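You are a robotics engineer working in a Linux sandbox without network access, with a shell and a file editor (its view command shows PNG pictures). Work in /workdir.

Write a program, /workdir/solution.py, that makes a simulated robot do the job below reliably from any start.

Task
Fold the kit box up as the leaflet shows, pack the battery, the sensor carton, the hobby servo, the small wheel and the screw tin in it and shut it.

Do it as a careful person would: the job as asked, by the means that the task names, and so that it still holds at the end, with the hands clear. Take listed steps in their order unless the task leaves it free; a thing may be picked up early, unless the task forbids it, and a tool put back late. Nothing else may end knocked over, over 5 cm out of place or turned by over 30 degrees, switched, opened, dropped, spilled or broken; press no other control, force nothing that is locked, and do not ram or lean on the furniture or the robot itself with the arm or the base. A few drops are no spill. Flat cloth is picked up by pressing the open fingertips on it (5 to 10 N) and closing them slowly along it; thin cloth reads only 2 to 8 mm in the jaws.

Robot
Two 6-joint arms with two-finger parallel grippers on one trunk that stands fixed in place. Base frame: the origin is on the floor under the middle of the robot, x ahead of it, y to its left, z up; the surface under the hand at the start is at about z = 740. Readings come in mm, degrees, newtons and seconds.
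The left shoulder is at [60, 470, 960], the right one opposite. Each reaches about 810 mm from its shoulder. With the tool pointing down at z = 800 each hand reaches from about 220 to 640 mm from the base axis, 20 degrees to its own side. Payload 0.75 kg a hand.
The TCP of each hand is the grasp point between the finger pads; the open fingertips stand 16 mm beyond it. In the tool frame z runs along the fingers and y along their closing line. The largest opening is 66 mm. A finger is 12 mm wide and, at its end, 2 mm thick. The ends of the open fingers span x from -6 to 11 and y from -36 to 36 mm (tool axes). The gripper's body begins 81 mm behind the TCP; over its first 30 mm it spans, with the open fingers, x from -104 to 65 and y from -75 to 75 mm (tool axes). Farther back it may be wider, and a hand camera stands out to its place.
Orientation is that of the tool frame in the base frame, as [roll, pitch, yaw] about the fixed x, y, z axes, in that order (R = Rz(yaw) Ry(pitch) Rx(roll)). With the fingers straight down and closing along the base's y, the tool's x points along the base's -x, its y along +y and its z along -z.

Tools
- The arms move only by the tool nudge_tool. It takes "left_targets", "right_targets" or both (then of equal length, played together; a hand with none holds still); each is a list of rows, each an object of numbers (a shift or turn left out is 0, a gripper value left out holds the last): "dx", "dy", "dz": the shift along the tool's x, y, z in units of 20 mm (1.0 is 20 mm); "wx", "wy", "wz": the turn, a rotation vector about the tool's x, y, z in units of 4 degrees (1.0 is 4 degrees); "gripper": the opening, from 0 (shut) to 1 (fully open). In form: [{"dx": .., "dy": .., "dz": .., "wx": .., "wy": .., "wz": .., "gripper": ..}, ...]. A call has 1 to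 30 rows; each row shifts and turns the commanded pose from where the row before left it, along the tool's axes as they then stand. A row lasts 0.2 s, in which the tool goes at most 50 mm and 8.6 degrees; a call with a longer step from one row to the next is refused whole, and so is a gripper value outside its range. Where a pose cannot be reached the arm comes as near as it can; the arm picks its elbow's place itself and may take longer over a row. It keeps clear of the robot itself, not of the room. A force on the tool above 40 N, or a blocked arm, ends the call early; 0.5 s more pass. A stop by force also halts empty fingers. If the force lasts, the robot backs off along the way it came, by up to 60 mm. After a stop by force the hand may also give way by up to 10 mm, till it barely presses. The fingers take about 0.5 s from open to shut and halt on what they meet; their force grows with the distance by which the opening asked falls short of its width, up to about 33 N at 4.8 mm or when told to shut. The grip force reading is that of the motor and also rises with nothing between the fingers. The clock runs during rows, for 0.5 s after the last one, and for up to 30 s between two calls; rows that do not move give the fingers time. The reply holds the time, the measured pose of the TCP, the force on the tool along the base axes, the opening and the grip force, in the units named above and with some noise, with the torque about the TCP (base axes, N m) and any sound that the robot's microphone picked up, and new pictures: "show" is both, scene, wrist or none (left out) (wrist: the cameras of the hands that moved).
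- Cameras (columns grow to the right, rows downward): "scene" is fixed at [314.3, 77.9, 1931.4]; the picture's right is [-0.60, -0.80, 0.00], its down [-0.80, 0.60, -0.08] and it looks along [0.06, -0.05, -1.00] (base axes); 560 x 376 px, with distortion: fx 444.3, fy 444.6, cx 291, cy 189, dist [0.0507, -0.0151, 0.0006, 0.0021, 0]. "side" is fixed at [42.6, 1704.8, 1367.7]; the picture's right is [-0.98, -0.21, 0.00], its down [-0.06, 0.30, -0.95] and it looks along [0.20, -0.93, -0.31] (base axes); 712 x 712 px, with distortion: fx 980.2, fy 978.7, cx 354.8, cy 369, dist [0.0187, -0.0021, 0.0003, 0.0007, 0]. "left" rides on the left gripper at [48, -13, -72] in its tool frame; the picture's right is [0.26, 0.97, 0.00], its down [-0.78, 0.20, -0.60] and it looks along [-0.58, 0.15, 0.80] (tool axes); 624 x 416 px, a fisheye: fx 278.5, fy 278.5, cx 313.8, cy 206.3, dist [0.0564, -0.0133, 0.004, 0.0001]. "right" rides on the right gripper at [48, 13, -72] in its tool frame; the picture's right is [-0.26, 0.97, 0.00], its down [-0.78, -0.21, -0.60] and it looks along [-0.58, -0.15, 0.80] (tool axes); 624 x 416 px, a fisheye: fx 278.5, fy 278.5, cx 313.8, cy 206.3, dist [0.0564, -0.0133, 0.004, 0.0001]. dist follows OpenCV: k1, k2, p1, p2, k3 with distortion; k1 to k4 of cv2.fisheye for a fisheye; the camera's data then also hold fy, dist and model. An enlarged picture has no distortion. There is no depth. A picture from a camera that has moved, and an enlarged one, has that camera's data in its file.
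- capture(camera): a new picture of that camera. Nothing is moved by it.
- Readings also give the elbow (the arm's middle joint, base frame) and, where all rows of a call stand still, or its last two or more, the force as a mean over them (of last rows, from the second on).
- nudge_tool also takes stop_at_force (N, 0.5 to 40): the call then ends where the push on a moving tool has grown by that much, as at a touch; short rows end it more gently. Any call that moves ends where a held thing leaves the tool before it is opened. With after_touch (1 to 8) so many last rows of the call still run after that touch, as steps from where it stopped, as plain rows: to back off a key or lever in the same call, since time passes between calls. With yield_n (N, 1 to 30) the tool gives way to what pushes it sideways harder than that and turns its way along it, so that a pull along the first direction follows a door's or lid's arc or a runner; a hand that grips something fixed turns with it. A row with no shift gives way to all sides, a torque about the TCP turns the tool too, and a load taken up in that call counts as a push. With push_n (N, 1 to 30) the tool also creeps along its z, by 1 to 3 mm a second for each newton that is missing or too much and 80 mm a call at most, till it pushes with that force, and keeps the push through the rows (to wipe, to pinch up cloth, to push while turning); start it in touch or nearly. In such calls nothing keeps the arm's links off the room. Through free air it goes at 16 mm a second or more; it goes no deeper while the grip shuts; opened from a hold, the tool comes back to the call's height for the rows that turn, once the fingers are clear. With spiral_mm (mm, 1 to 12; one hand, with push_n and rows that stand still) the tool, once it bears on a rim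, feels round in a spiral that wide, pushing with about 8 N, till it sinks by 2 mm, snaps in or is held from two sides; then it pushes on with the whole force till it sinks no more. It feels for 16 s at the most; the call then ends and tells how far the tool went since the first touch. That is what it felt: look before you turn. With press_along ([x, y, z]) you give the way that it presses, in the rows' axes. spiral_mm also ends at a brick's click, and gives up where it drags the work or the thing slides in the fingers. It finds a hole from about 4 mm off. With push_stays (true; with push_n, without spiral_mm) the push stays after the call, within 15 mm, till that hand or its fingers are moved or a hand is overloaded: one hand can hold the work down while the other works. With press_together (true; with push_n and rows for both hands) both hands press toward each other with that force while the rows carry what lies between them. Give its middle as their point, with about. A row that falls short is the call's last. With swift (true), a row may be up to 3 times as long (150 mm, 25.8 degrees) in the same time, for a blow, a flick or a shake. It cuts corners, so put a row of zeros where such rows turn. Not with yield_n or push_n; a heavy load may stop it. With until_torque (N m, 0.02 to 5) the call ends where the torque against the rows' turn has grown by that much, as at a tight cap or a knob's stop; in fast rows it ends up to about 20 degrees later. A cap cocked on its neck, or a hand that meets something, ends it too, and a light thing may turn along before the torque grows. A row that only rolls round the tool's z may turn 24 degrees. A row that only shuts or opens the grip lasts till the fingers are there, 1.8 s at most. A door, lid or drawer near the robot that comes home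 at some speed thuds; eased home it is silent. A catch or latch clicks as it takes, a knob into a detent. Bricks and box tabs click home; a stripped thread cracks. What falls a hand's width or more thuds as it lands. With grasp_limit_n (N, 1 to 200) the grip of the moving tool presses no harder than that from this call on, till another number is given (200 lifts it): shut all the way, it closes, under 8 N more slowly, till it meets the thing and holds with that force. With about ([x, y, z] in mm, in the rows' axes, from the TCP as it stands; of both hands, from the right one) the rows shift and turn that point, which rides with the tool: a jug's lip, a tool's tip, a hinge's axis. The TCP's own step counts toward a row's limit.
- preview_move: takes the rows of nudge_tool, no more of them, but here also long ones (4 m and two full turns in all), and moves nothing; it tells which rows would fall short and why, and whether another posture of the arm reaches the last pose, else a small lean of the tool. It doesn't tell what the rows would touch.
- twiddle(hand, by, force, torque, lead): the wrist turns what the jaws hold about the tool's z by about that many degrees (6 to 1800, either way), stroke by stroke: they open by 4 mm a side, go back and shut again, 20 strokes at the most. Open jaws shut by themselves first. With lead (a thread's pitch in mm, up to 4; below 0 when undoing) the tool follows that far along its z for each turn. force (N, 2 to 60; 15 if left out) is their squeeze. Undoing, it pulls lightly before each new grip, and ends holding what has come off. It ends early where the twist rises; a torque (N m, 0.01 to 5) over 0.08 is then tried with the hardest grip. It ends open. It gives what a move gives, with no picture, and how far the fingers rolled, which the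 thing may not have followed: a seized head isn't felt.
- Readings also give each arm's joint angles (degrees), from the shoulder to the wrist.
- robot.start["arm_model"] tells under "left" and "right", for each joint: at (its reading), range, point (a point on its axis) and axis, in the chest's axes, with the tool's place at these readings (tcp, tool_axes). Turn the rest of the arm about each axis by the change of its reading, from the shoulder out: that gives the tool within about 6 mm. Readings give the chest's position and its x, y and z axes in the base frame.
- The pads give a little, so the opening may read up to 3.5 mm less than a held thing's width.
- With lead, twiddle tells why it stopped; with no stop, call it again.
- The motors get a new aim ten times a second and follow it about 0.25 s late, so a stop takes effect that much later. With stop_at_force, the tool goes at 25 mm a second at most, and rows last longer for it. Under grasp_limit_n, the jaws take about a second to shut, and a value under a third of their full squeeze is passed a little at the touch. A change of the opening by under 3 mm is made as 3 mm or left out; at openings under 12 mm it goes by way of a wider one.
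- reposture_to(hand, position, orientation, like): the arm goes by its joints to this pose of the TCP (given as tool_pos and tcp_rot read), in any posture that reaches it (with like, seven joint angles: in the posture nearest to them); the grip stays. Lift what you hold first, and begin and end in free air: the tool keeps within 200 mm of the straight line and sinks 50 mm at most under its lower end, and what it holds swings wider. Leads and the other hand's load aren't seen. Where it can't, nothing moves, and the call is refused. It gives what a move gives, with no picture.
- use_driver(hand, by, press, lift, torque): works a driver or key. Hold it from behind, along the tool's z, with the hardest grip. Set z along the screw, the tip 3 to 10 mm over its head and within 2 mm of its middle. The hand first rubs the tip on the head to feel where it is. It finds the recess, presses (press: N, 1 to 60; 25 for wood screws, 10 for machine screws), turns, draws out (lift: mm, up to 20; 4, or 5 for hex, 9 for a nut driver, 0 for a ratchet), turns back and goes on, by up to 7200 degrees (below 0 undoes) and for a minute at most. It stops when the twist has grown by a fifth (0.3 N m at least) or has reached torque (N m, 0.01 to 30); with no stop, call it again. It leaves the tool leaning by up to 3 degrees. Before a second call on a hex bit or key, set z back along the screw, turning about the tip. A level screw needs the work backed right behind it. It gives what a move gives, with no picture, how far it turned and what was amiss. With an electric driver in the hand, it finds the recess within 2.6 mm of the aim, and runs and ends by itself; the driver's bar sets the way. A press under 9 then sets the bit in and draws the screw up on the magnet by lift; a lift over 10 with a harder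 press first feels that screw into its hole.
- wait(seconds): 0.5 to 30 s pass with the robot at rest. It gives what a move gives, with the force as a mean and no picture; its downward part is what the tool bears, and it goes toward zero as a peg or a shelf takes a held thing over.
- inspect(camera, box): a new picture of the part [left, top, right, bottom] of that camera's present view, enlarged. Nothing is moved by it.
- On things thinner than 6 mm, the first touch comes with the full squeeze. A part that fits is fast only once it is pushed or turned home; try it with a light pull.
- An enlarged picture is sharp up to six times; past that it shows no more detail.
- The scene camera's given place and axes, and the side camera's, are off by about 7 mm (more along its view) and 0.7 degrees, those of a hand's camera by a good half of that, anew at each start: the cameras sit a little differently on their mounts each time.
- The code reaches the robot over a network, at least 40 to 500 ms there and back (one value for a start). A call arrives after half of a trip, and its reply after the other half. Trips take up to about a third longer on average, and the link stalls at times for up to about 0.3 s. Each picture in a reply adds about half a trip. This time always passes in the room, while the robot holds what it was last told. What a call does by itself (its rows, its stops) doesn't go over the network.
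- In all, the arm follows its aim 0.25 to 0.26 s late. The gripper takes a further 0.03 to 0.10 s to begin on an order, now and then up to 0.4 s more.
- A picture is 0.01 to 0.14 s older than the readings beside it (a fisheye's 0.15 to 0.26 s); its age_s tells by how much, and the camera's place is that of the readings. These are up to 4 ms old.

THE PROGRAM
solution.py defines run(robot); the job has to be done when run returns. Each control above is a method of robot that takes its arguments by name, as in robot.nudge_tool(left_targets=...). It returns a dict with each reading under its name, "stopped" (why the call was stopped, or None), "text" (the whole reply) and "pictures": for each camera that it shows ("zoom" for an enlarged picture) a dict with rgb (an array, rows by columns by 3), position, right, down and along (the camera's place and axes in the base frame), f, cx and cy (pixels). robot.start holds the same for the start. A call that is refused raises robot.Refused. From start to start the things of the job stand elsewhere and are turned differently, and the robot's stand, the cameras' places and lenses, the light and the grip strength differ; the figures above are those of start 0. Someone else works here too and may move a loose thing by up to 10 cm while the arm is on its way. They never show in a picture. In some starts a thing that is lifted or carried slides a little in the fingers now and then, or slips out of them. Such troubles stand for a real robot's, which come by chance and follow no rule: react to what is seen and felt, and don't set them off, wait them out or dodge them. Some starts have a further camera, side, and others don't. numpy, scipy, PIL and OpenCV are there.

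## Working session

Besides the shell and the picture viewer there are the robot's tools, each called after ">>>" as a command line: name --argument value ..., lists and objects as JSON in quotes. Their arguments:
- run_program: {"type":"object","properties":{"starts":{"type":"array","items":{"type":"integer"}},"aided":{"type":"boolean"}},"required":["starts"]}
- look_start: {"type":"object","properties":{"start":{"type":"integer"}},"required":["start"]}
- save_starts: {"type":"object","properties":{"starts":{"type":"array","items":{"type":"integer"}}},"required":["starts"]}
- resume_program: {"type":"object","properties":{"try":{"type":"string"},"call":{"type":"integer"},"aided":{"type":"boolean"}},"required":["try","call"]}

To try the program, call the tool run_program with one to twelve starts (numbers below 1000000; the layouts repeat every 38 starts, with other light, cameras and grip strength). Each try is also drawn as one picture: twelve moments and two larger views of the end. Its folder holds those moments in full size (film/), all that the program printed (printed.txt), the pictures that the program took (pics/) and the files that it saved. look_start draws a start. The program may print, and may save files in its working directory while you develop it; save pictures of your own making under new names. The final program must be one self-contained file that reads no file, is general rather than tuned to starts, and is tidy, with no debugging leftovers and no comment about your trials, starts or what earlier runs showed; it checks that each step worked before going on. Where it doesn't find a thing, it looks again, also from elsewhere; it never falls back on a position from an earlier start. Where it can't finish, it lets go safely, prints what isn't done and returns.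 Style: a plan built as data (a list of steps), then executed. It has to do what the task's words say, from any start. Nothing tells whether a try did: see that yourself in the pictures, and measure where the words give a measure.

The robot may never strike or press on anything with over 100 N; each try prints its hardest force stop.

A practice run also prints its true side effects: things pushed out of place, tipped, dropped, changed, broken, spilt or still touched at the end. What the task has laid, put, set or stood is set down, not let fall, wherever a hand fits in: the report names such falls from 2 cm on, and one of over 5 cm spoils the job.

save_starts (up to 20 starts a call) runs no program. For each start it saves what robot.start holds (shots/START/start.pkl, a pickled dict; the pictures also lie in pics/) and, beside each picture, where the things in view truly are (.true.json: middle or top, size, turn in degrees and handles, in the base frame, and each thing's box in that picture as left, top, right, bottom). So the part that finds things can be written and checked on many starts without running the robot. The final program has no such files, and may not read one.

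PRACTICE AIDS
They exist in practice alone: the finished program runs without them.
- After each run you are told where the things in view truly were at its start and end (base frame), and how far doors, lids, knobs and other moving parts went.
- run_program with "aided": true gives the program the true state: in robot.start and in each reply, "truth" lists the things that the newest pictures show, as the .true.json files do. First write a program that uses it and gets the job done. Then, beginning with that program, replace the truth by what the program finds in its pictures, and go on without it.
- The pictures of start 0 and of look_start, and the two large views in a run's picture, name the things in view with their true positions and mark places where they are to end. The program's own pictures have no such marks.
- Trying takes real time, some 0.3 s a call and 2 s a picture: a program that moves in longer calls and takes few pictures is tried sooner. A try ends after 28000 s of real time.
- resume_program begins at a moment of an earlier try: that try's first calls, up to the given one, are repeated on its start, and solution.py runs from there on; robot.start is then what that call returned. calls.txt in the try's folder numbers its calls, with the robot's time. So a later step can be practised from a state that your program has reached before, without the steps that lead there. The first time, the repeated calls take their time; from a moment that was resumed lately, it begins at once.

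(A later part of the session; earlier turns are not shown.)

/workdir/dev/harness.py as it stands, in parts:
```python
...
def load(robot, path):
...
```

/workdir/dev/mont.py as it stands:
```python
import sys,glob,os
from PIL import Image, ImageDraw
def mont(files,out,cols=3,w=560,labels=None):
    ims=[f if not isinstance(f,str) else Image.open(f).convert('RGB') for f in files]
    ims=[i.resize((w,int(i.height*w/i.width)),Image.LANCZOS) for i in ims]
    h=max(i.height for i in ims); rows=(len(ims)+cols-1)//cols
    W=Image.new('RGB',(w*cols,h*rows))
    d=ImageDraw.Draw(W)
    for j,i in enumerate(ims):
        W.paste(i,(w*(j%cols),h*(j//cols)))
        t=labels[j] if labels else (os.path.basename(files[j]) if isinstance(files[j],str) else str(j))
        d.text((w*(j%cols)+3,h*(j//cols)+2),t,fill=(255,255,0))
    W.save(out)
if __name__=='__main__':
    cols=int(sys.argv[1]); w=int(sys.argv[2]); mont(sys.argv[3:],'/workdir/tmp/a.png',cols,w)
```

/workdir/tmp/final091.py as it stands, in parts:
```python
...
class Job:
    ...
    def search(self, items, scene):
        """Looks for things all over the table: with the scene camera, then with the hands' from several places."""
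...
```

View /workdir/tmp/a.png

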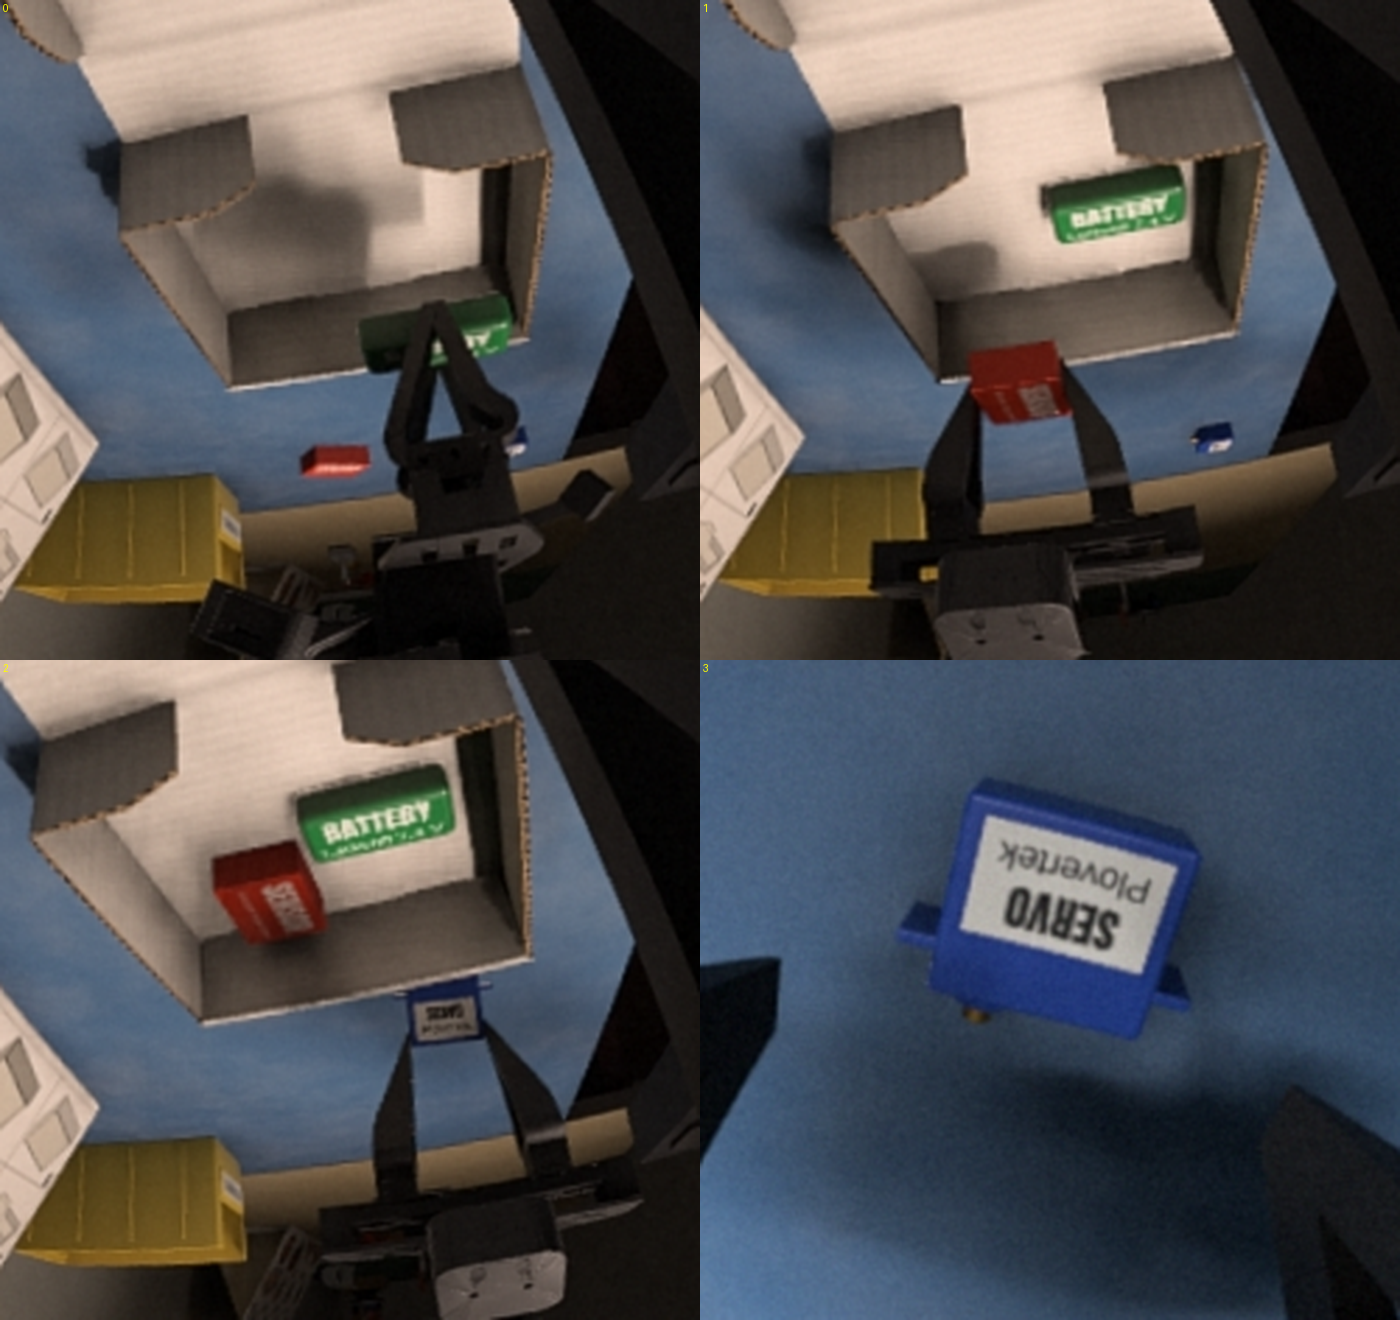

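```bash
cd /workdir/runs/091_start222/pics; ls | grep png | awk -F_ '$1>=290' | tr '\n' ' '; tail -120 ../calls.txt | head -60 | tr '\n' ';'
```

```text
291_left.png 292_left.png 297_right.png 301_left.png 302_left.png 303_right.png 304_right.png 308_left.png 312_right.png 313_left.png 314_right.png 315_right.png 322_scene.png 323_left.png 324_right.png 325_right.png 333_scene.png 334_left.png 335_right.png 336_right.png 339_scene.png 340_left.png 340_right.png 341_right.png 342_right.png 345_scene.png 346_left.png 346_right.png 349_scene.png 350_left.png 351_right.png 352_right.png 355_scene.png 356_left.png 356_right.png 357_right.png 358_right.png 361_scene.png 362_left.png 362_right.png 365_scene.png 366_left.png 367_right.png 368_right.png 371_scene.png 372_left.png 372_right.png 373_right.png 374_right.png 377_scene.png 378_left.png 378_right.png 381_scene.png 382_left.png 383_right.png 384_right.png 387_scene.png 388_left.png 388_right.png 389_right.png 390_right.png 393_scene.png 394_left.png 394_right.png 397_scene.png 398_left.png 399_right.png 400_right.png 403_scene.png 404_left.png 404_right.png 405_right.png 406_right.png 409_scene.png 410_left.png 410_right.png 241 866.9 s nudge_tool;242 871.3 s nudge_tool;243 872.9 s nudge_tool;244 876.0 s nudge_tool;245 878.5 s nudge_tool;246 880.5 s nudge_tool;247 887.4 s nudge_tool;248 887.6 s capture;249 890.5 s nudge_tool;250 892.3 s nudge_tool;251 895.4 s nudge_tool;252 896.6 s nudge_tool;253 899.8 s nudge_tool;254 903.5 s nudge_tool;255 905.7 s nudge_tool;256 907.9 s nudge_tool;257 909.9 s nudge_tool;258 915.3 s nudge_tool;259 915.6 s capture;260 918.4 s nudge_tool;261 920.0 s nudge_tool;262 923.1 s nudge_tool;263 924.3 s nudge_tool;264 925.7 s nudge_tool;265 929.6 s nudge_tool;266 932.9 s nudge_tool;267 935.1 s nudge_tool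;268 937.3 s nudge_tool;269 940.5 s nudge_tool;270 944.5 s reposture_to;271 948.3 s reposture_to;272 948.6 s capture;273 956.0 s nudge_tool;274 960.7 s nudge_tool;275 962.8 s nudge_tool;276 965.2 s nudge_tool;277 967.2 s nudge_tool;278 971.5 s nudge_tool;279 974.3 s wait;280 977.1 s nudge_tool;281 981.0 s reposture_to;282 984.2 s reposture_to;283 984.5 s capture;284 991.9 s nudge_tool;285 998.0 s nudge_tool;286 1001.7 s nudge_tool;287 1006.2 s reposture_to;288 1010.0 s reposture_to;289 1010.3 s capture;290 1014.5 s nudge_tool;291 1017.6 s nudge_tool;292 1021.0 s nudge_tool;293 1024.1 s reposture_to;294 1027.9 s reposture_to;295 1028.2 s capture;296 1032.3 s nudge_tool;297 1035.7 s reposture_to;298 1038.4 s reposture_to;299 1038.7 s capture;300 1046.0 s nudge_tool;
```

View /workdir/runs/091_start222/film.png

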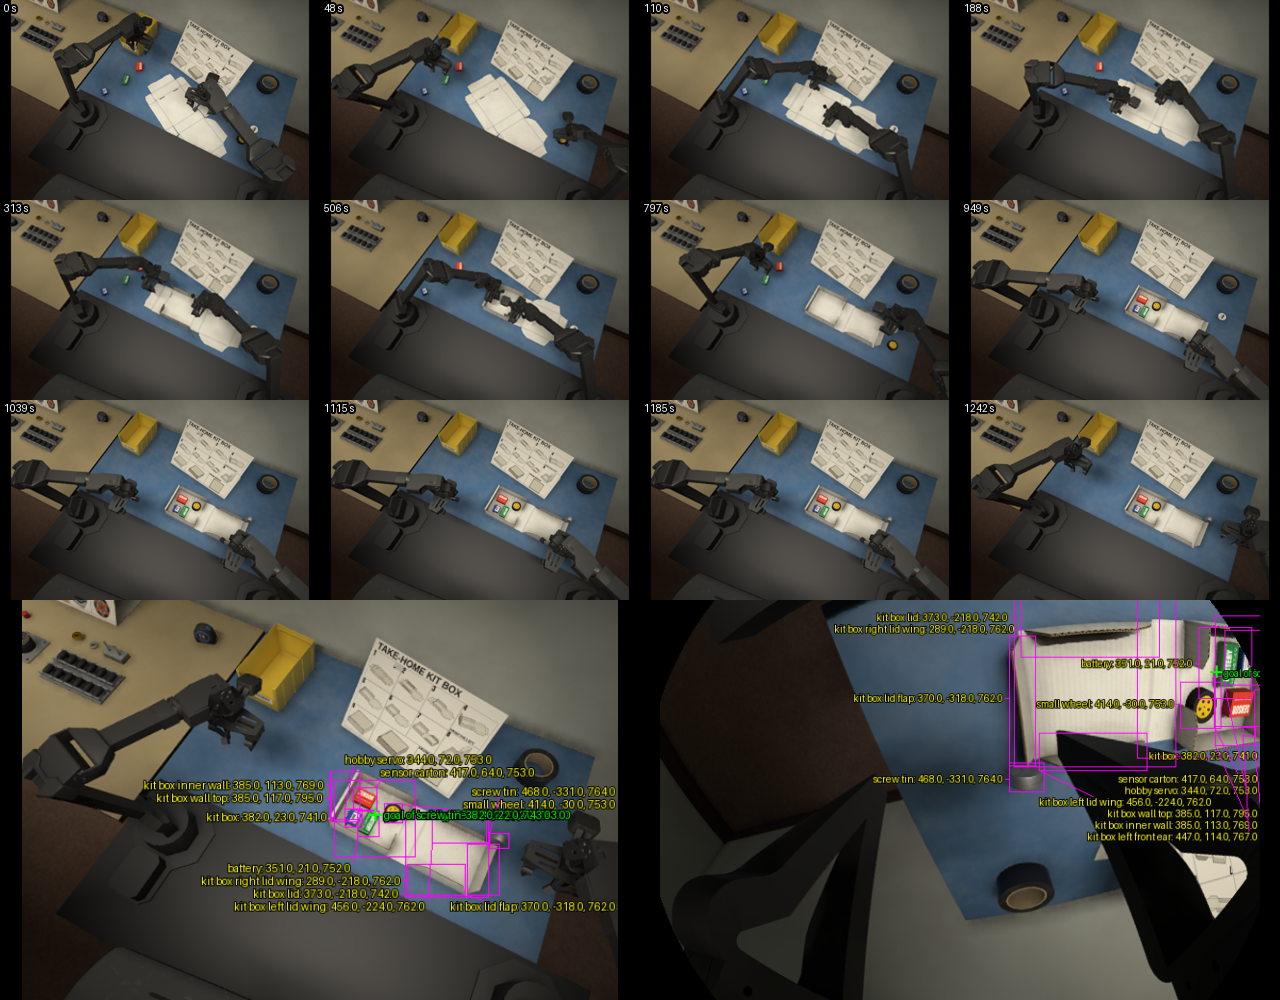

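```bash
cd /workdir; grep -H "left the tool" runs/*/printed.txt | grep -v TEST | sed 's/; the commanded.*//; s/runs.//; s/.printed.txt//' | cut -c1-170 | tail -40; echo; grep -A1 -H "TROUBLE.*left the tool" runs/*/out.txt | grep " at l" | cut -c1-150 | tail -20; python3 dev/mont.py 2 760 runs/091_start216/pics/000_scene.png runs/091_start216/pics/003_scene.png
```

```text
062_start0:Trouble trying to fold down the inner wall: stopped in row 7 (left hand): the held thing left the tool
071_start18:Trouble trying to pack the small wheel: stopped in row 11 (right hand): the held thing left the tool
076_start12:Trouble trying to pack the battery: stopped in row 15 (left hand): the held thing left the tool
076_start12:Trouble trying to pack the sensor carton: stopped in row 15 (left hand): the held thing left the tool
076_start47:Trouble trying to pack the screw tin: stopped in row 11 (right hand): the held thing left the tool
076_start47:Trouble trying to pack the screw tin: stopped in row 5 (right hand): the held thing left the tool
076_start49:Trouble trying to pack the battery: stopped in row 6 (left hand): the held thing left the tool
076_start8:Trouble trying to pack the sensor carton: stopped in row 9 (left hand): the held thing left the tool
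083_start37:Trouble trying to pack the screw tin: stopped in row 8 (right hand): the held thing left the tool
083_start77:Trouble trying to pack the small wheel: stopped in row 8 (right hand): the held thing left the tool
083_start82:Trouble trying to pack the hobby servo: stopped in row 20 (left hand): the held thing left the tool
085_start127:Trouble trying to pack the battery: stopped in row 21 (left hand): the held thing left the tool
085_start127:Trouble trying to pack the battery: stopped in row 6 (left hand): the held thing left the tool
085_start128:Trouble trying to pack the hobby servo: stopped in row 12 (left hand): the held thing left the tool
085_start128:Trouble trying to pack the hobby servo: stopped in row 10 (left hand): the held thing left the tool
088_start200:stopped in row 6 (right hand): the held thing left the tool
090_start116:Trouble trying to pack the hobby servo: stopped in row 22 (left hand): the held thing left the tool
090_start116:Trouble trying to pack the hobby servo: stopped in row 12 (left hand): the held thing left the tool
091_start215:Trouble trying to pack the hobby servo: stopped in row 13 (left hand): the held thing left the tool
091_start219:Trouble trying to pack the battery: stopped in row 7 (left hand): the held thing left the tool
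091_start222:Trouble trying to pack the screw tin: stopped in row 15 (right hand): the held thing left the tool

runs/062_start0/out.txt-77    at l [ -1 -85  18] F[-2  1  1] w27 | r [ 2 73  5] F[1 2 6] w0
runs/071_start18/out.txt-240    at l [   5 -259  151] F[ 0 -1  0] w66 | r [-40 463   6] F[-1  0  1] w0
runs/076_start12/out.txt-242    at l [ -27 -230   45] F[0 0 0] w0 | r [  6 299 150] F[-1 -1  0] w66
runs/076_start12/out.txt-264    at l [  44 -204   49] F[ 2 -2  1] w20 | r [ -1 299 151] F[0 0 0] w66
runs/076_start47/out.txt-225    at l [  -2 -260  148] F[ 1 -1  0] w66 | r [-60 350  79] F[-1  1 -1] w16
runs/076_start47/out.txt-236    at l [   0 -259  151] F[0 0 0] w66 | r [-73 388  71] F[1 0 0] w0
runs/076_start49/out.txt-208    at l [ -26 -406   36] F[-1  1 -2] w2 | r [  1 301 149] F[-2 -1 -1] w66
runs/076_start8/out.txt-215    at l [ -15 -227   36] F[ 1 -1  1] w0 | r [ 96 404 251] F[1 0 0] w66
runs/083_start37/out.txt-263    at l [   1 -259  152] F[ 2 -1 -1] w66 | r [-107  357   77] F[ 1  0 -1] w0
runs/083_start77/out.txt-255    at l [   3 -261  151] F[-2  1  0] w66 | r [ 32 428  57] F[-1  0 -2] w20
runs/083_start82/out.txt-245    at l [  68 -256   38] F[ 0 -1  0] w0 | r [  1 301 148] F[ 0 -1  1] w66
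runs/085_start127/out.txt-218    at l [  17 -175   60] F[ 1 -1 -1] w0 | r [  0 298 152] F[ 0 -1  1] w66
runs/085_start127/out.txt-239    at l [  -3 -332   36] F[-1  0 -3] w10 | r [ -1 299 151] F[1 0 0] w66
runs/085_start128/out.txt-223    at l [  78 -218   42] F[ 2 -1  1] w11 | r [  0 300 147] F[1 1 1] w66
runs/085_start128/out.txt-234    at l [  75 -217   40] F[ 2 -1  1] w10 | r [  0 300 151] F[0 1 1] w66
runs/090_start116/out.txt-227    at l [  59 -197   56] F[0 0 0] w0 | r [ -1 301 150] F[1 0 0] w66
runs/090_start116/out.txt-242    at l [  65 -240   28] F[0 0 1] w18 | r [ -1 301 150] F[-1  0  0] w66
```

View /workdir/tmp/a.png

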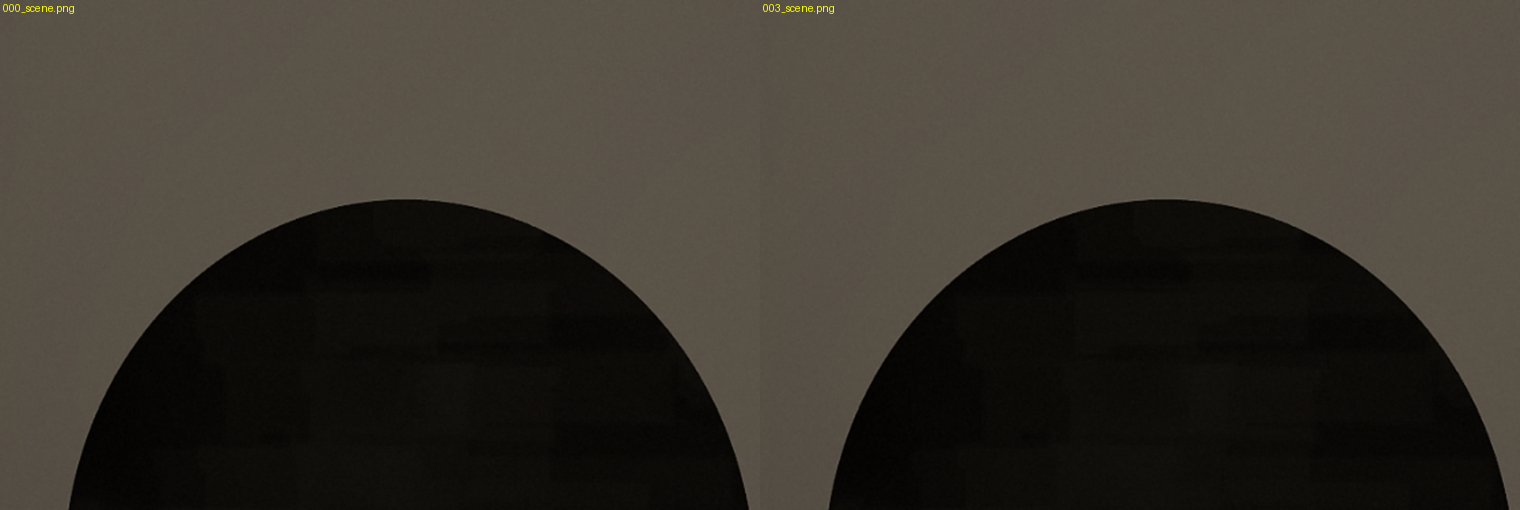

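```bash
cd /workdir; cat runs/091_start216/pics/000_scene.json; echo; cat runs/091_start216/pics/000_side.json; echo; cat runs/091_start214/pics/000_scene.json; echo; python3 - <<'EOF'
import json,glob,re
seen={}
for f in glob.glob('/workdir/runs/*/pics/000_scene.json')+glob.glob('/workdir/shots/*/pics/*scene.json'):
    m=re.search(r'start(\d+)|shots/(\d+)',f); n=int(m[1] or m[2]); seen[n]=json.load(open(f))
print(len(seen))
for n in sorted(seen,key=lambda n:(n%38,n)):
    if n%38 in (25,26,27,0): print(n%38,n,seen[n]['position'],seen[n]['along'],seen[n]['f'])
EOF
python3 dev/mont.py 3 520 runs/091_start216/pics/000_{left,right,side}.png
```

```text
{"position": [-65.2, 16.5, 2228.3], "right": [-0.012, -0.9999, 0.0], "down": [-0.9401, 0.0113, -0.3406], "along": [0.3406, -0.0041, -0.9402], "f": 511.8, "cx": 291.0, "cy": 189.0, "fy": 512.1, "dist": [0.0507, -0.0151, 0.0006, 0.0021, 0], "model": "radial", "age_s": 0.127}
{"position": [135.9, -906.4, 1159.4], "right": [0.9362, -0.3515, 0.0], "down": [-0.1229, -0.3272, -0.9369], "along": [0.3293, 0.8771, -0.3495], "f": 945.4, "cx": 354.8, "cy": 369.0, "fy": 944.0, "dist": [0.0187, -0.0021, 0.0003, 0.0007, 0], "model": "radial", "age_s": 0.116}
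{"position": [0.7, -248.0, 2167.8], "right": [0.5485, -0.8362, 0.0], "down": [-0.7848, -0.5148, -0.345], "along": [0.2884, 0.1892, -0.9386], "f": 511.8, "cx": 291.0, "cy": 189.0, "fy": 512.1, "dist": [0.0507, -0.0151, 0.0006, 0.0021, 0], "model": "radial", "age_s": 0.038}
89
0 0 [314.3, 77.9, 1931.4] [0.0605, -0.0456, -0.9971] 444.3
0 76 [199.6, 194.1, 1905.6] [0.1772, -0.1495, -0.9727] 419.2
25 25 [481.2, 152.0, 1848.8] [-0.0882, -0.0851, -0.9925] 394.0
25 139 [42.0, -55.1, 1798.2] [0.305, 0.0695, -0.9498] 469.2
25 215 [753.9, 73.5, 2144.7] [-0.3197, -0.0108, -0.9475] 511.8
26 26 [270.1, 3.6, 1952.7] [0.2131, 0.0193, -0.9768] 497.2
26 216 [-65.2, 16.5, 2228.3] [0.3406, -0.0041, -0.9402] 511.8
27 27 [312.9, 92.1, 1847.4] [0.1337, -0.0475, -0.9899] 326.4
27 141 [347.9, 223.3, 1829.5] [0.1786, -0.2279, -0.9572] 329.7
27 217 [354.8, 173.9, 1841.4] [0.1727, -0.1862, -0.9672] 344.3
```

View /workdir/tmp/a.png

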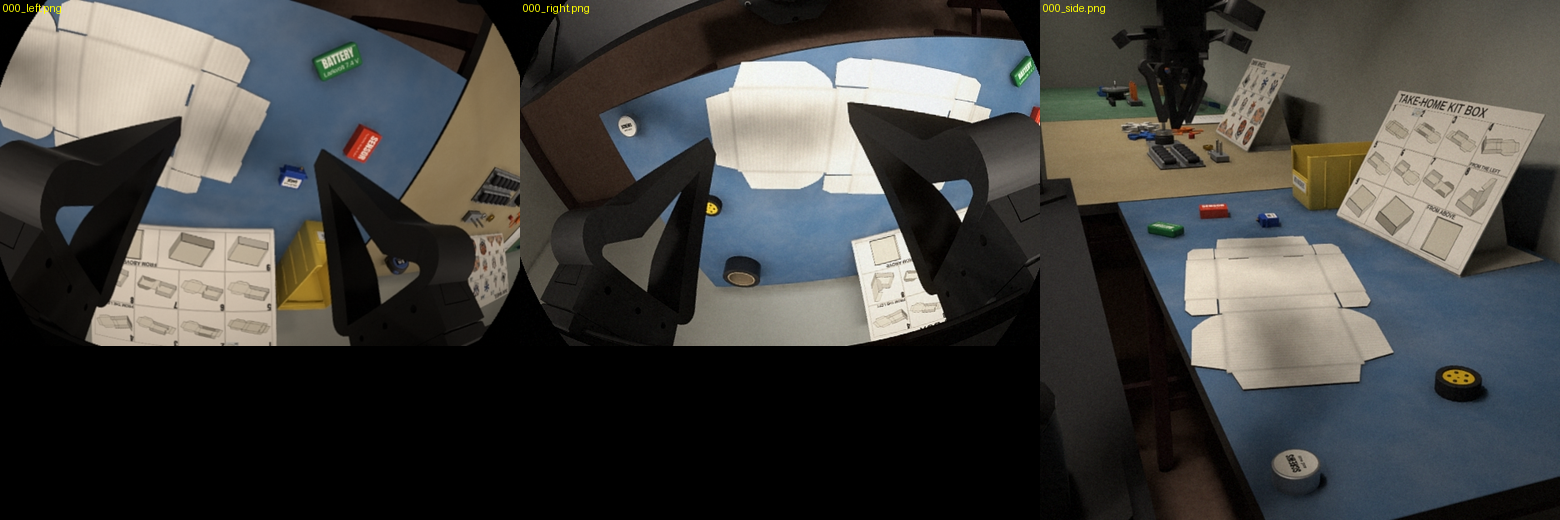

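>>> save_starts --starts '[1000,1001,1002,1003,1004,1005,1006,1007,1008,1009,1010,1011,1012,1013,1014,1015,1016,1017,1018,1019]'

```text
shots/1000: start.pkl, pics/000_scene.true.json, pics/000_right.true.json, pics/000_left.true.json, pics/000_side.true.json
shots/1001: start.pkl, pics/000_scene.true.json, pics/000_right.true.json, pics/000_left.true.json, pics/000_side.true.json
shots/1002: start.pkl, pics/000_scene.true.json, pics/000_right.true.json, pics/000_left.true.json, pics/000_side.true.json
shots/1003: start.pkl, pics/000_scene.true.json, pics/000_right.true.json, pics/000_left.true.json, pics/000_side.true.json
shots/1004: start.pkl, pics/000_scene.true.json, pics/000_right.true.json, pics/000_left.true.json, pics/000_side.true.json
shots/1005: start.pkl, pics/000_scene.true.json, pics/000_right.true.json, pics/000_left.true.json, pics/000_side.true.json
shots/1006: start.pkl, pics/000_scene.true.json, pics/000_right.true.json, pics/000_left.true.json, pics/000_side.true.json
shots/1007: start.pkl, pics/000_scene.true.json, pics/000_right.true.json, pics/000_left.true.json, pics/000_side.true.json
shots/1008: start.pkl, pics/000_scene.true.json, pics/000_right.true.json, pics/000_left.true.json, pics/000_side.true.json
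shots/1009: start.pkl, pics/000_scene.true.json, pics/000_right.true.json, pics/000_left.true.json, pics/000_side.true.json
shots/1010: start.pkl, pics/000_scene.true.json, pics/000_right.true.json, pics/000_left.true.json, pics/000_side.true.json
shots/1011: start.pkl, pics/000_scene.true.json, pics/000_right.true.json, pics/000_left.true.json, pics/000_side.true.json
shots/1012: start.pkl, pics/000_scene.true.json, pics/000_right.true.json, pics/000_left.true.json, pics/000_side.true.json
shots/1013: start.pkl, pics/000_scene.true.json, pics/000_right.true.json, pics/000_left.true.json, pics/000_side.true.json
shots/1014: start.pkl, pics/000_scene.true.json, pics/000_right.true.json, pics/000_left.true.json, pics/000_side.true.json
shots/1015: start.pkl, pics/000_scene.true.json, pics/000_right.true.json, pics/000_left.true.json, pics/000_side.true.json
shots/1016: start.pkl, pics/000_scene.true.json, pics/000_right.true.json, pics/000_left.true.json, pics/000_side.true.json
shots/1017: start.pkl, pics/000_scene.true.json, pics/000_right.true.json, pics/000_left.true.json, pics/000_side.true.json
shots/1018: start.pkl, pics/000_scene.true.json, pics/000_right.true.json, pics/000_left.true.json, pics/000_side.true.json
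shots/1019: start.pkl, pics/000_scene.true.json, pics/000_right.true.json, pics/000_left.true.json, pics/000_side.true.json
```

>>> save_starts --starts '[1020,1021,1022,1023,1024,1025,1026,1027,1028,1029,1030,1031,1032,1033,1034,1035,1036,1037,1038,1039]'

```text
shots/1020: start.pkl, pics/000_scene.true.json, pics/000_right.true.json, pics/000_left.true.json, pics/000_side.true.json
shots/1021: start.pkl, pics/000_scene.true.json, pics/000_right.true.json, pics/000_left.true.json, pics/000_side.true.json
shots/1022: start.pkl, pics/000_scene.true.json, pics/000_right.true.json, pics/000_left.true.json, pics/000_side.true.json
shots/1023: start.pkl, pics/000_scene.true.json, pics/000_right.true.json, pics/000_left.true.json, pics/000_side.true.json
shots/1024: start.pkl, pics/000_scene.true.json, pics/000_right.true.json, pics/000_left.true.json, pics/000_side.true.json
shots/1025: start.pkl, pics/000_scene.true.json, pics/000_right.true.json, pics/000_left.true.json, pics/000_side.true.json
shots/1026: start.pkl, pics/000_scene.true.json, pics/000_right.true.json, pics/000_left.true.json, pics/000_side.true.json
shots/1027: start.pkl, pics/000_scene.true.json, pics/000_right.true.json, pics/000_left.true.json, pics/000_side.true.json
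shots/1028: start.pkl, pics/000_scene.true.json, pics/000_right.true.json, pics/000_left.true.json, pics/000_side.true.json
shots/1029: start.pkl, pics/000_scene.true.json, pics/000_right.true.json, pics/000_left.true.json, pics/000_side.true.json
shots/1030: start.pkl, pics/000_scene.true.json, pics/000_right.true.json, pics/000_left.true.json, pics/000_side.true.json
shots/1031: start.pkl, pics/000_scene.true.json, pics/000_right.true.json, pics/000_left.true.json, pics/000_side.true.json
shots/1032: start.pkl, pics/000_scene.true.json, pics/000_right.true.json, pics/000_left.true.json, pics/000_side.true.json
shots/1033: start.pkl, pics/000_scene.true.json, pics/000_right.true.json, pics/000_left.true.json, pics/000_side.true.json
shots/1034: start.pkl, pics/000_scene.true.json, pics/000_right.true.json, pics/000_left.true.json, pics/000_side.true.json
shots/1035: start.pkl, pics/000_scene.true.json, pics/000_right.true.json, pics/000_left.true.json, pics/000_side.true.json
shots/1036: start.pkl, pics/000_scene.true.json, pics/000_right.true.json, pics/000_left.true.json, pics/000_side.true.json
shots/1037: start.pkl, pics/000_scene.true.json, pics/000_right.true.json, pics/000_left.true.json, pics/000_side.true.json
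shots/1038: start.pkl, pics/000_scene.true.json, pics/000_right.true.json, pics/000_left.true.json, pics/000_side.true.json
shots/1039: start.pkl, pics/000_scene.true.json, pics/000_right.true.json, pics/000_left.true.json, pics/000_side.true.json
```

>>> save_starts --starts '[1040,1041,1042,1043,1044,1045,1046,1047,1048,1049,1050,1051,1052,1053,1054,1055,1056,1057,1058,1059]'

```text
shots/1040: start.pkl, pics/000_scene.true.json, pics/000_right.true.json, pics/000_left.true.json, pics/000_side.true.json
shots/1041: start.pkl, pics/000_scene.true.json, pics/000_right.true.json, pics/000_left.true.json, pics/000_side.true.json
shots/1042: start.pkl, pics/000_scene.true.json, pics/000_right.true.json, pics/000_left.true.json, pics/000_side.true.json
shots/1043: start.pkl, pics/000_scene.true.json, pics/000_right.true.json, pics/000_left.true.json, pics/000_side.true.json
shots/1044: start.pkl, pics/000_scene.true.json, pics/000_right.true.json, pics/000_left.true.json, pics/000_side.true.json
shots/1045: start.pkl, pics/000_scene.true.json, pics/000_right.true.json, pics/000_left.true.json, pics/000_side.true.json
shots/1046: start.pkl, pics/000_scene.true.json, pics/000_right.true.json, pics/000_left.true.json, pics/000_side.true.json
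shots/1047: start.pkl, pics/000_scene.true.json, pics/000_right.true.json, pics/000_left.true.json, pics/000_side.true.json
shots/1048: start.pkl, pics/000_scene.true.json, pics/000_right.true.json, pics/000_left.true.json, pics/000_side.true.json
shots/1049: start.pkl, pics/000_scene.true.json, pics/000_right.true.json, pics/000_left.true.json, pics/000_side.true.json
shots/1050: start.pkl, pics/000_scene.true.json, pics/000_right.true.json, pics/000_left.true.json, pics/000_side.true.json
shots/1051: start.pkl, pics/000_scene.true.json, pics/000_right.true.json, pics/000_left.true.json, pics/000_side.true.json
shots/1052: start.pkl, pics/000_scene.true.json, pics/000_right.true.json, pics/000_left.true.json, pics/000_side.true.json
shots/1053: start.pkl, pics/000_scene.true.json, pics/000_right.true.json, pics/000_left.true.json, pics/000_side.true.json
shots/1054: start.pkl, pics/000_scene.true.json, pics/000_right.true.json, pics/000_left.true.json, pics/000_side.true.json
shots/1055: start.pkl, pics/000_scene.true.json, pics/000_right.true.json, pics/000_left.true.json, pics/000_side.true.json
shots/1056: start.pkl, pics/000_scene.true.json, pics/000_right.true.json, pics/000_left.true.json, pics/000_side.true.json
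shots/1057: start.pkl, pics/000_scene.true.json, pics/000_right.true.json, pics/000_left.true.json, pics/000_side.true.json
shots/1058: start.pkl, pics/000_scene.true.json, pics/000_right.true.json, pics/000_left.true.json, pics/000_side.true.json
shots/1059: start.pkl, pics/000_scene.true.json, pics/000_right.true.json, pics/000_left.true.json, pics/000_side.true.json
```

>>> save_starts --starts '[1060,1061,1062,1063,1064,1065,1066,1067,1068,1069,1070,1071,1072,1073,1074,1075,1076,1077,1078,1079]'

```text
shots/1060: start.pkl, pics/000_scene.true.json, pics/000_right.true.json, pics/000_left.true.json, pics/000_side.true.json
shots/1061: start.pkl, pics/000_scene.true.json, pics/000_right.true.json, pics/000_left.true.json, pics/000_side.true.json
shots/1062: start.pkl, pics/000_scene.true.json, pics/000_right.true.json, pics/000_left.true.json, pics/000_side.true.json
shots/1063: start.pkl, pics/000_scene.true.json, pics/000_right.true.json, pics/000_left.true.json, pics/000_side.true.json
shots/1064: start.pkl, pics/000_scene.true.json, pics/000_right.true.json, pics/000_left.true.json, pics/000_side.true.json
shots/1065: start.pkl, pics/000_scene.true.json, pics/000_right.true.json, pics/000_left.true.json, pics/000_side.true.json
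shots/1066: start.pkl, pics/000_scene.true.json, pics/000_right.true.json, pics/000_left.true.json, pics/000_side.true.json
shots/1067: start.pkl, pics/000_scene.true.json, pics/000_right.true.json, pics/000_left.true.json, pics/000_side.true.json
shots/1068: start.pkl, pics/000_scene.true.json, pics/000_right.true.json, pics/000_left.true.json, pics/000_side.true.json
shots/1069: start.pkl, pics/000_scene.true.json, pics/000_right.true.json, pics/000_left.true.json, pics/000_side.true.json
shots/1070: start.pkl, pics/000_scene.true.json, pics/000_right.true.json, pics/000_left.true.json, pics/000_side.true.json
shots/1071: start.pkl, pics/000_scene.true.json, pics/000_right.true.json, pics/000_left.true.json, pics/000_side.true.json
shots/1072: start.pkl, pics/000_scene.true.json, pics/000_right.true.json, pics/000_left.true.json, pics/000_side.true.json
shots/1073: start.pkl, pics/000_scene.true.json, pics/000_right.true.json, pics/000_left.true.json, pics/000_side.true.json
shots/1074: start.pkl, pics/000_scene.true.json, pics/000_right.true.json, pics/000_left.true.json, pics/000_side.true.json
shots/1075: start.pkl, pics/000_scene.true.json, pics/000_right.true.json, pics/000_left.true.json, pics/000_side.true.json
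shots/1076: start.pkl, pics/000_scene.true.json, pics/000_right.true.json, pics/000_left.true.json, pics/000_side.true.json
shots/1077: start.pkl, pics/000_scene.true.json, pics/000_right.true.json, pics/000_left.true.json, pics/000_side.true.json
shots/1078: start.pkl, pics/000_scene.true.json, pics/000_right.true.json, pics/000_left.true.json, pics/000_side.true.json
shots/1079: start.pkl, pics/000_scene.true.json, pics/000_right.true.json, pics/000_left.true.json, pics/000_side.true.json
```

```bash
cd /workdir; python3 - <<'EOF'
import sys; sys.path.insert(0,'/workdir/dev')
from mont import mont
fs=[f'/workdir/shots/{n}/pics/000_scene.png' for n in range(1000,1080)]
mont(fs,'/workdir/tmp/a.png',9,200,[str(n) for n in range(1000,1080)])
EOF
cat dev/harness.py; cat dev/vlib.py
```

```text
# ================================================================ dev harness (not in the final program)
import json, pickle, time, os, traceback
from PIL import Image
np.set_printoptions(precision=1, suppress=True, linewidth=200)
_out = open('out.txt', 'w')
def say(*a): print(*a, file=_out, flush=True)
NAMES = {'front': 'front wall', 'top': 'wall top', 'inner': 'inner wall', 'back': 'back wall', 'lid': 'lid', 'flap': 'lid flap'}
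for _s, _w in ((1, 'right'), (-1, 'left')):
    NAMES.update({('side', _s): _w + ' side', ('front ear', _s): _w + ' front ear', ('back ear', _s): _w + ' back ear', ('wing', _s): _w + ' lid wing'})
def short(name): return name if isinstance(name, str) else ('R' if name[1] > 0 else 'L') + ''.join(w[0] for w in name[0].split())
class Spy:
    def __init__(s, robot, n=0):
        s._r = robot; s.start = robot.start; s.Refused = robot.Refused; s.n = n; s.truth = {}; s.fresh = set(); s.log = open('log.jsonl', 'w'); s.note(robot.start); s.last = robot.start; s.tag = ''; s.peak = 0
    def note(s, r):
        if r.get('truth'):
            s.fresh = {t['name'] for t in r['truth']}
            s.truth.update({t['name']: t for t in r['truth']})
    def __getattr__(s, name):
        def f(**k):
            s.n += 1
            try: r = getattr(s._r, name)(**k)
            except s.Refused as e:
                say(s.n, 'REFUSED', name, e); raise
            s.note(r)
            if 'clock' in r: s.last = r
            d = {a: b for a, b in r.items() if a not in ('pictures', 'text')}
            d['n'] = s.n; d['call'] = name; d['tag'] = s.tag; d['pics'] = list(r.get('pictures') or [])
            if not d['pics']: d.pop('truth', None)
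            s.log.write(json.dumps(d, default=str) + '\n'); s.log.flush()
            odd = {a: b for a, b in d.items() if not a.startswith(('left_', 'right_', 'chest', 'clock', 'truth', 'n', 'call', 'tag', 'pics', 'stop')) and 'joints allow' not in a and b and name not in ('inspect', 'capture')}
            if odd: say(s.n, '!!', str(odd)[:200])
            return r
        return f
    def true(s, c):
        n = 'kit box ' + NAMES[c]; return '%.0f' % s.truth[n]['now'] if n in s.fresh else '?'
    def folds(s): return ' '.join('%s=%s' % (short(c), s.true(c)) for c in NAMES if s.true(c) not in ('?', '0', '-0'))
def pack(o):
    t = type(o).__name__
    if t == 'Arm': return ('@arm', o.name)
    if t == 'Hands': return ('@hands', {a.name: dict(a.__dict__) for a in o.arms}, o.clicks)
    if t == 'Item': return ('@item', o.name, o.at, o.score)
    if t in ('Box', 'View'): return ('@' + t, {k: pack(v) for k, v in o.__dict__.items() if k not in ('rgb', 'red', 'blueness', 'hidden', 'void', 'bare', 'board')})
    if isinstance(o, dict): return {pack(k): pack(v) for k, v in o.items()}
    if isinstance(o, (list, tuple)): return type(o)(pack(v) for v in o)
    return o
def save(job, i):
    spy = job.hands.robot
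    pickle.dump((spy.n, i, spy.truth, {k: pack(v) for k, v in job.__dict__.items()}), open('ck_%d.pkl' % spy.n, 'wb'))
def load(robot, path):
    n, i, truth, d = pickle.load(open('/workdir/runs/' + path, 'rb'))
    spy = Spy(robot, n); spy.truth = {**truth, **spy.truth}
    hands = Hands.__new__(Hands); hands.robot = spy; hands.reply = robot.start; hands.clicks = d['hands'][2]
    for name, a in d['hands'][1].items():
        arm = Arm.__new__(Arm); arm.__dict__.update(a); setattr(hands, name, arm)
    hands.arms = hands.left, hands.right
    def un(o):
        if isinstance(o, tuple) and o and isinstance(o[0], str) and o[0].startswith('@'):
            if o[0] == '@arm': return getattr(hands, o[1])
            if o[0] == '@hands': return hands
            if o[0] == '@item':
                x, = [it for it in make_items() if it.name == o[1]]; x.at, x.score = o[2:]; return x
            c = globals()[o[0][1:]]; x = c.__new__(c); x.__dict__.update({k: un(v) for k, v in o[1].items()}); return x
        if isinstance(o, dict): return {un(k): un(v) for k, v in o.items()}
        if isinstance(o, (list, tuple)): return type(o)(un(v) for v in o)
        return o
    job = Dev.__new__(Dev); job.__dict__.update({k: un(v) for k, v in d.items()})
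    return job, i
def overlay(view, box, name):
    im = cv2.resize((255 * (view.rgb / 255) ** .7).astype('u1'), None, fx=1.5, fy=1.5, interpolation=cv2.INTER_LINEAR)
    rims = visible_rims(view, box)
    if rims:
        good, e = colour_edges(view, *rims[2:5], 2.5)
        for a, b, g in zip(rims[2], e, good): cv2.circle(im, tuple(int(c) for c in np.round((a * 1.5 + .25) * 4)), 6, (0, 255, 0) if g and np.linalg.norm(a - b) < 2 else (255, 0, 0), -1, cv2.LINE_AA, 2)
    Image.fromarray(im).save(name, quality=85)
_track = track; _locate = locate; _shares = []; _got = []
def track(*a, **k):
    _shares.append(0); return _track(*a, **k)
def locate(b, views, *a):
    r = _locate(b, views, *a); _got[:] = r
    for v in views: v.place()
    return r
_seen = []
class Dev(Job):
    def view(s, arm, way=None, height=110):
        v = super().view(arm, way, height); spy = s.hands.robot; _seen.append((spy.n, v, set(spy.fresh)))
        pickle.dump((pack(s.box), [(pack(v), cv2.imencode('.png', v.rgb.astype('u1'))[1])], None, spy.truth, spy.fresh), open('v%03d.pkl' % spy.n, 'wb'))
        return v
    def look(s, arm, *ways, creases=(), folds=None, height=110):
        spy = s.hands.robot; _shares.clear(); _seen.clear(); _got.clear()
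        try: super().look(arm, *ways, creases=creases, folds=folds, height=height)
        finally:
            if _got:
                t = spy.truth.get('kit box'); b, share, score = _got; spy.fresh = set().union(*[f for _, _, f in _seen])
                say(','.join(str(n) for n, *_ in _seen), ' look', arm.name[0], b.at, 'err', np.r_[b.at[:2] - t['centre'][:2], wrap(b.at[2] - t['yaw'])] if t else '', 'share %.2f/%d' % (share, len(_shares)), 's%.0f' % score if folds else '', ' '.join('%s=%.0f(%s)' % (short(c), b.fold[c], spy.true(c)) for c in creases), '|', spy.folds() if len(creases) else '')
                for n, v, _ in _seen: overlay(v, b, 'o%03d.jpg' % n)
    def tell(s, tag):
        b = s.box
        say(s.hands.robot.n, '  ', tag, ' | '.join('%s %s F%s w%.0f' % (a.name[0], b.local(a.tip()).round().astype(int), (a.force @ b.R).round().astype(int), a.width) for a in s.hands.arms))
    def move(s, arm, ways, height=None, **k):
        try: super().move(arm, ways, height, **k)
        finally:
            if arm.push.any() or k.get('grasp_limit_n'): s.tell('miss %s' % ((arm.tip() - arm.goal[0]) @ s.box.R))
            if PEEK and height is None: s.peek('m', *PEEK)
    def gauge_gap(s):
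        r = super().gauge_gap(); spy = s.hands.robot; overlay(_seen[-1][1], s.box, 'o%03d.jpg' % spy.n)
        say(spy.n, '  GAP %.0f lid=%.0f(%s)' % (r[0], lid_angle(*r, s.box.fold['flap']), spy.true('lid'))); return r
    def items_now(s, items):
        T = s.hands.robot.truth
        for it in items:
            say(s.hands.robot.n, ' item', it.name, it.at, '%.2f' % it.score, 'true', T[it.name]['centre'] if it.name in T else None, T[it.name]['yaw'] if it.name in T else None)
    def search(s, items, scene): super().search(items, scene); s.items_now(items)
    def overview(s):
        v = super().overview(); Image.fromarray(v.rgb.astype('u1')).save('s%03d.jpg' % s.hands.robot.n); return v
    def find_again(s):
        super().find_again(); say(s.hands.robot.n, '  found again', s.box.at)
    def rake(s, item, arm):
        a = item.at.copy(); super().rake(item, arm); say(s.hands.robot.n, '  RAKE', item.name, a, item.at)
    def sighted(s, item, view):
        r = super().sighted(item, view); sc = [look.find(view, item.at[:2] - 40, item.at[:2] + 40)[1] for look in {item, item.on_card}]
        T = s.hands.robot.truth; say(s.hands.robot.n, ' sight', item.name, r, item.at, ' '.join('%.2f' % x for x in sorted(sc)), 'in' * s.in_box(item), T[item.name]['centre'] if item.name in T else ''); return r
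    def let_go(s):
        s.peek('trouble'); super().let_go()
    def peek(s, tag, at=(0, 30, 25), half=220):
        spy = s.hands.robot
        if not spy.truth: return
        cam = 'side' if 'side' in FIXED else 'scene'
        v = FIXED[cam]; P = s.box.point(at); u = v.project(P); k = half * v.f[0] / np.linalg.norm(P - v.p); W, H = v.size
        box = [int(max(0, u[0] - k)), int(max(0, u[1] - k * H / W)), int(min(W, u[0] + k)), int(min(H, u[1] + k * H / W))]
        if box[2] - box[0] < 20 or box[3] - box[1] < 20: return
        im = spy.inspect(camera=cam, box=box)['pictures']['zoom']['rgb']
        Image.fromarray((255 * (im / 255.) ** .7).astype('u1')).save('p%03d_%s.jpg' % (spy.n, tag), quality=90)
        say(spy.n, '  peek', tag, spy.folds())
FIXED = {}
PEEK = None
def run(robot):
    global RESUME
    def off(path):
        d = pickle.load(open('/workdir/runs/' + path, 'rb'))[3]['hands'][1]
        return sum(np.linalg.norm(d[a]['reading'][0] - robot.start[a + '_tool_pos']) for a in d)
    if RESUME and robot.start['clock'] > 1:
        RESUME = min(RESUME.split(','), key=off)
        job, first = load(robot, RESUME); FIXED.update(pickle.load(open('/workdir/runs/' + RESUME.split('/')[0] + '/fixed.pkl', 'rb')))
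        for c, d in FIXED.items(): FIXED[c] = View.__new__(View); FIXED[c].__dict__.update(d[1])
    else:
        job, first = Dev(Spy(robot)), 0; FIXED.update({c: View(p) for c, p in robot.start['pictures'].items() if c in ('scene', 'side')})
    pickle.dump(pack(FIXED), open('fixed.pkl', 'wb'))
    spy = job.hands.robot
    try:
        for i, (label, step, *args) in list(enumerate(PLAN))[first:LAST]:
            save(job, i); spy.tag = label; say(spy.n, '== %d %s t=%.0f' % (i, label, spy.last['clock']))
            def logged(job, *args):
                try: getattr(job, step.__name__)(*args)
                except Exception as e:
                    if not isinstance(e, Failed): say('CRASH', traceback.format_exc())
                    say(spy.n, 'TROUBLE', e, [f.name for f in traceback.extract_tb(e.__traceback__)][1:]); job.tell('at'); raise
            if not attempt(job, label, logged, *args):
                say(spy.n, 'GAVE UP', label); return
        save(job, i + 1); job.let_go(); say(spy.n, 'DONE t=%.0f' % spy.last['clock'])
    except Exception:
        say('CRASH', traceback.format_exc())
# offline helpers: saved views with the truth
import sys, pickle, glob, json, os, time, re, numpy as np, cv2
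sys.path.insert(0,'/workdir/dev')
for f in sorted(glob.glob(os.environ.get('SRC','/workdir/src')+'/[a-f]_*.py')): exec(open(f).read())
np.set_printoptions(precision=1, suppress=True, linewidth=200)
from PIL import Image
from mont import mont
NAMES = {'front': 'front wall', 'top': 'wall top', 'inner': 'inner wall', 'back': 'back wall', 'lid': 'lid', 'flap': 'lid flap'}
for _s, _w in ((1, 'right'), (-1, 'left')):
    NAMES.update({('side', _s): _w + ' side', ('front ear', _s): _w + ' front ear', ('back ear', _s): _w + ' back ear', ('wing', _s): _w + ' lid wing'})
def name(c):
    if c[0] in 'RL': return ({'s':'side','fe':'front ear','be':'back ear','w':'wing'}[c[1:]], 1 if c[0]=='R' else -1)
    return c
class A: mount=np.zeros(6)
EDGE={3:275,8:275,16:275,19:275,22:275,26:275,29:285,35:275,27:340}
import functools
@functools.cache
def jobdict(run): return pickle.load(open(max(glob.glob(f'/workdir/runs/{run}/ck_*.pkl'),key=os.path.getmtime),'rb'))[3]
def load(run,n):
    b, views, _, T, fresh = pickle.load(open(f'/workdir/runs/{run}/v{n:03d}.pkl','rb'))
    box=Box(0,0,0); box.__dict__.update(b[1]); d,rgb=views[0]; d=d[1]; rgb=cv2.imdecode(rgb,1)
    pic=dict(position=d['p'],right=d['R'][:,0],down=d['R'][:,1],along=d['R'][:,2],f=d['f'][0],fy=d['f'][1],cx=d['c'][0],cy=d['c'][1],model=d['model'],dist=d['k'],rgb=rgb)
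    v=View(pic); v.rgb=rgb.astype(np.float32); v.red=v.rgb[...,0].copy(); v.arm=A; v.seat=d['seat']; v.width=d['width']
    J=jobdict(run); v.note_ground(J['edge'],J['stand'])
    v.place=lambda v=v,p=v.p,R=v.R: v.__dict__.update(p=p,R=R)
    true={c:T['kit box '+n]['now'] for c,n in NAMES.items() if 'kit box '+n in fresh}
    return box,v,T,true
def looks(run):
    for l in open(f'/workdir/runs/{run}/out.txt'):
        m=re.match(r'([\d,]+)  look . \[(.*?)\].*share \S+ (s-?\d+)?(.*?)\|',l)
        if m: yield [int(n) for n in m[1].split(',')],np.array(m[2].split(),float),bool(m[3]),[name(c) for c in re.findall(r'(\w+)=-?\d+\(',m[4])]
def runs(*pats): return sorted(os.path.basename(d) for p in pats for d in glob.glob('/workdir/runs/'+p) if os.path.exists(d+'/out.txt'))
def overlay(view,box,k=1.5):
    im=cv2.resize((255*(view.rgb/255)**.7).astype('u1'),None,fx=k,fy=k); rims=visible_rims(view,box)
    if rims:
        good,e=colour_edges(view,*rims[2:5],2.5)
        for p,q,g in zip(rims[2],e,good): cv2.circle(im,tuple(int(c) for c in np.round((p*k+(k-1)/2)*4)),7,(0,255,0) if g and np.linalg.norm(p-q)<2 else (255,0,0),-1,cv2.LINE_AA,2)
    return Image.fromarray(im)
```

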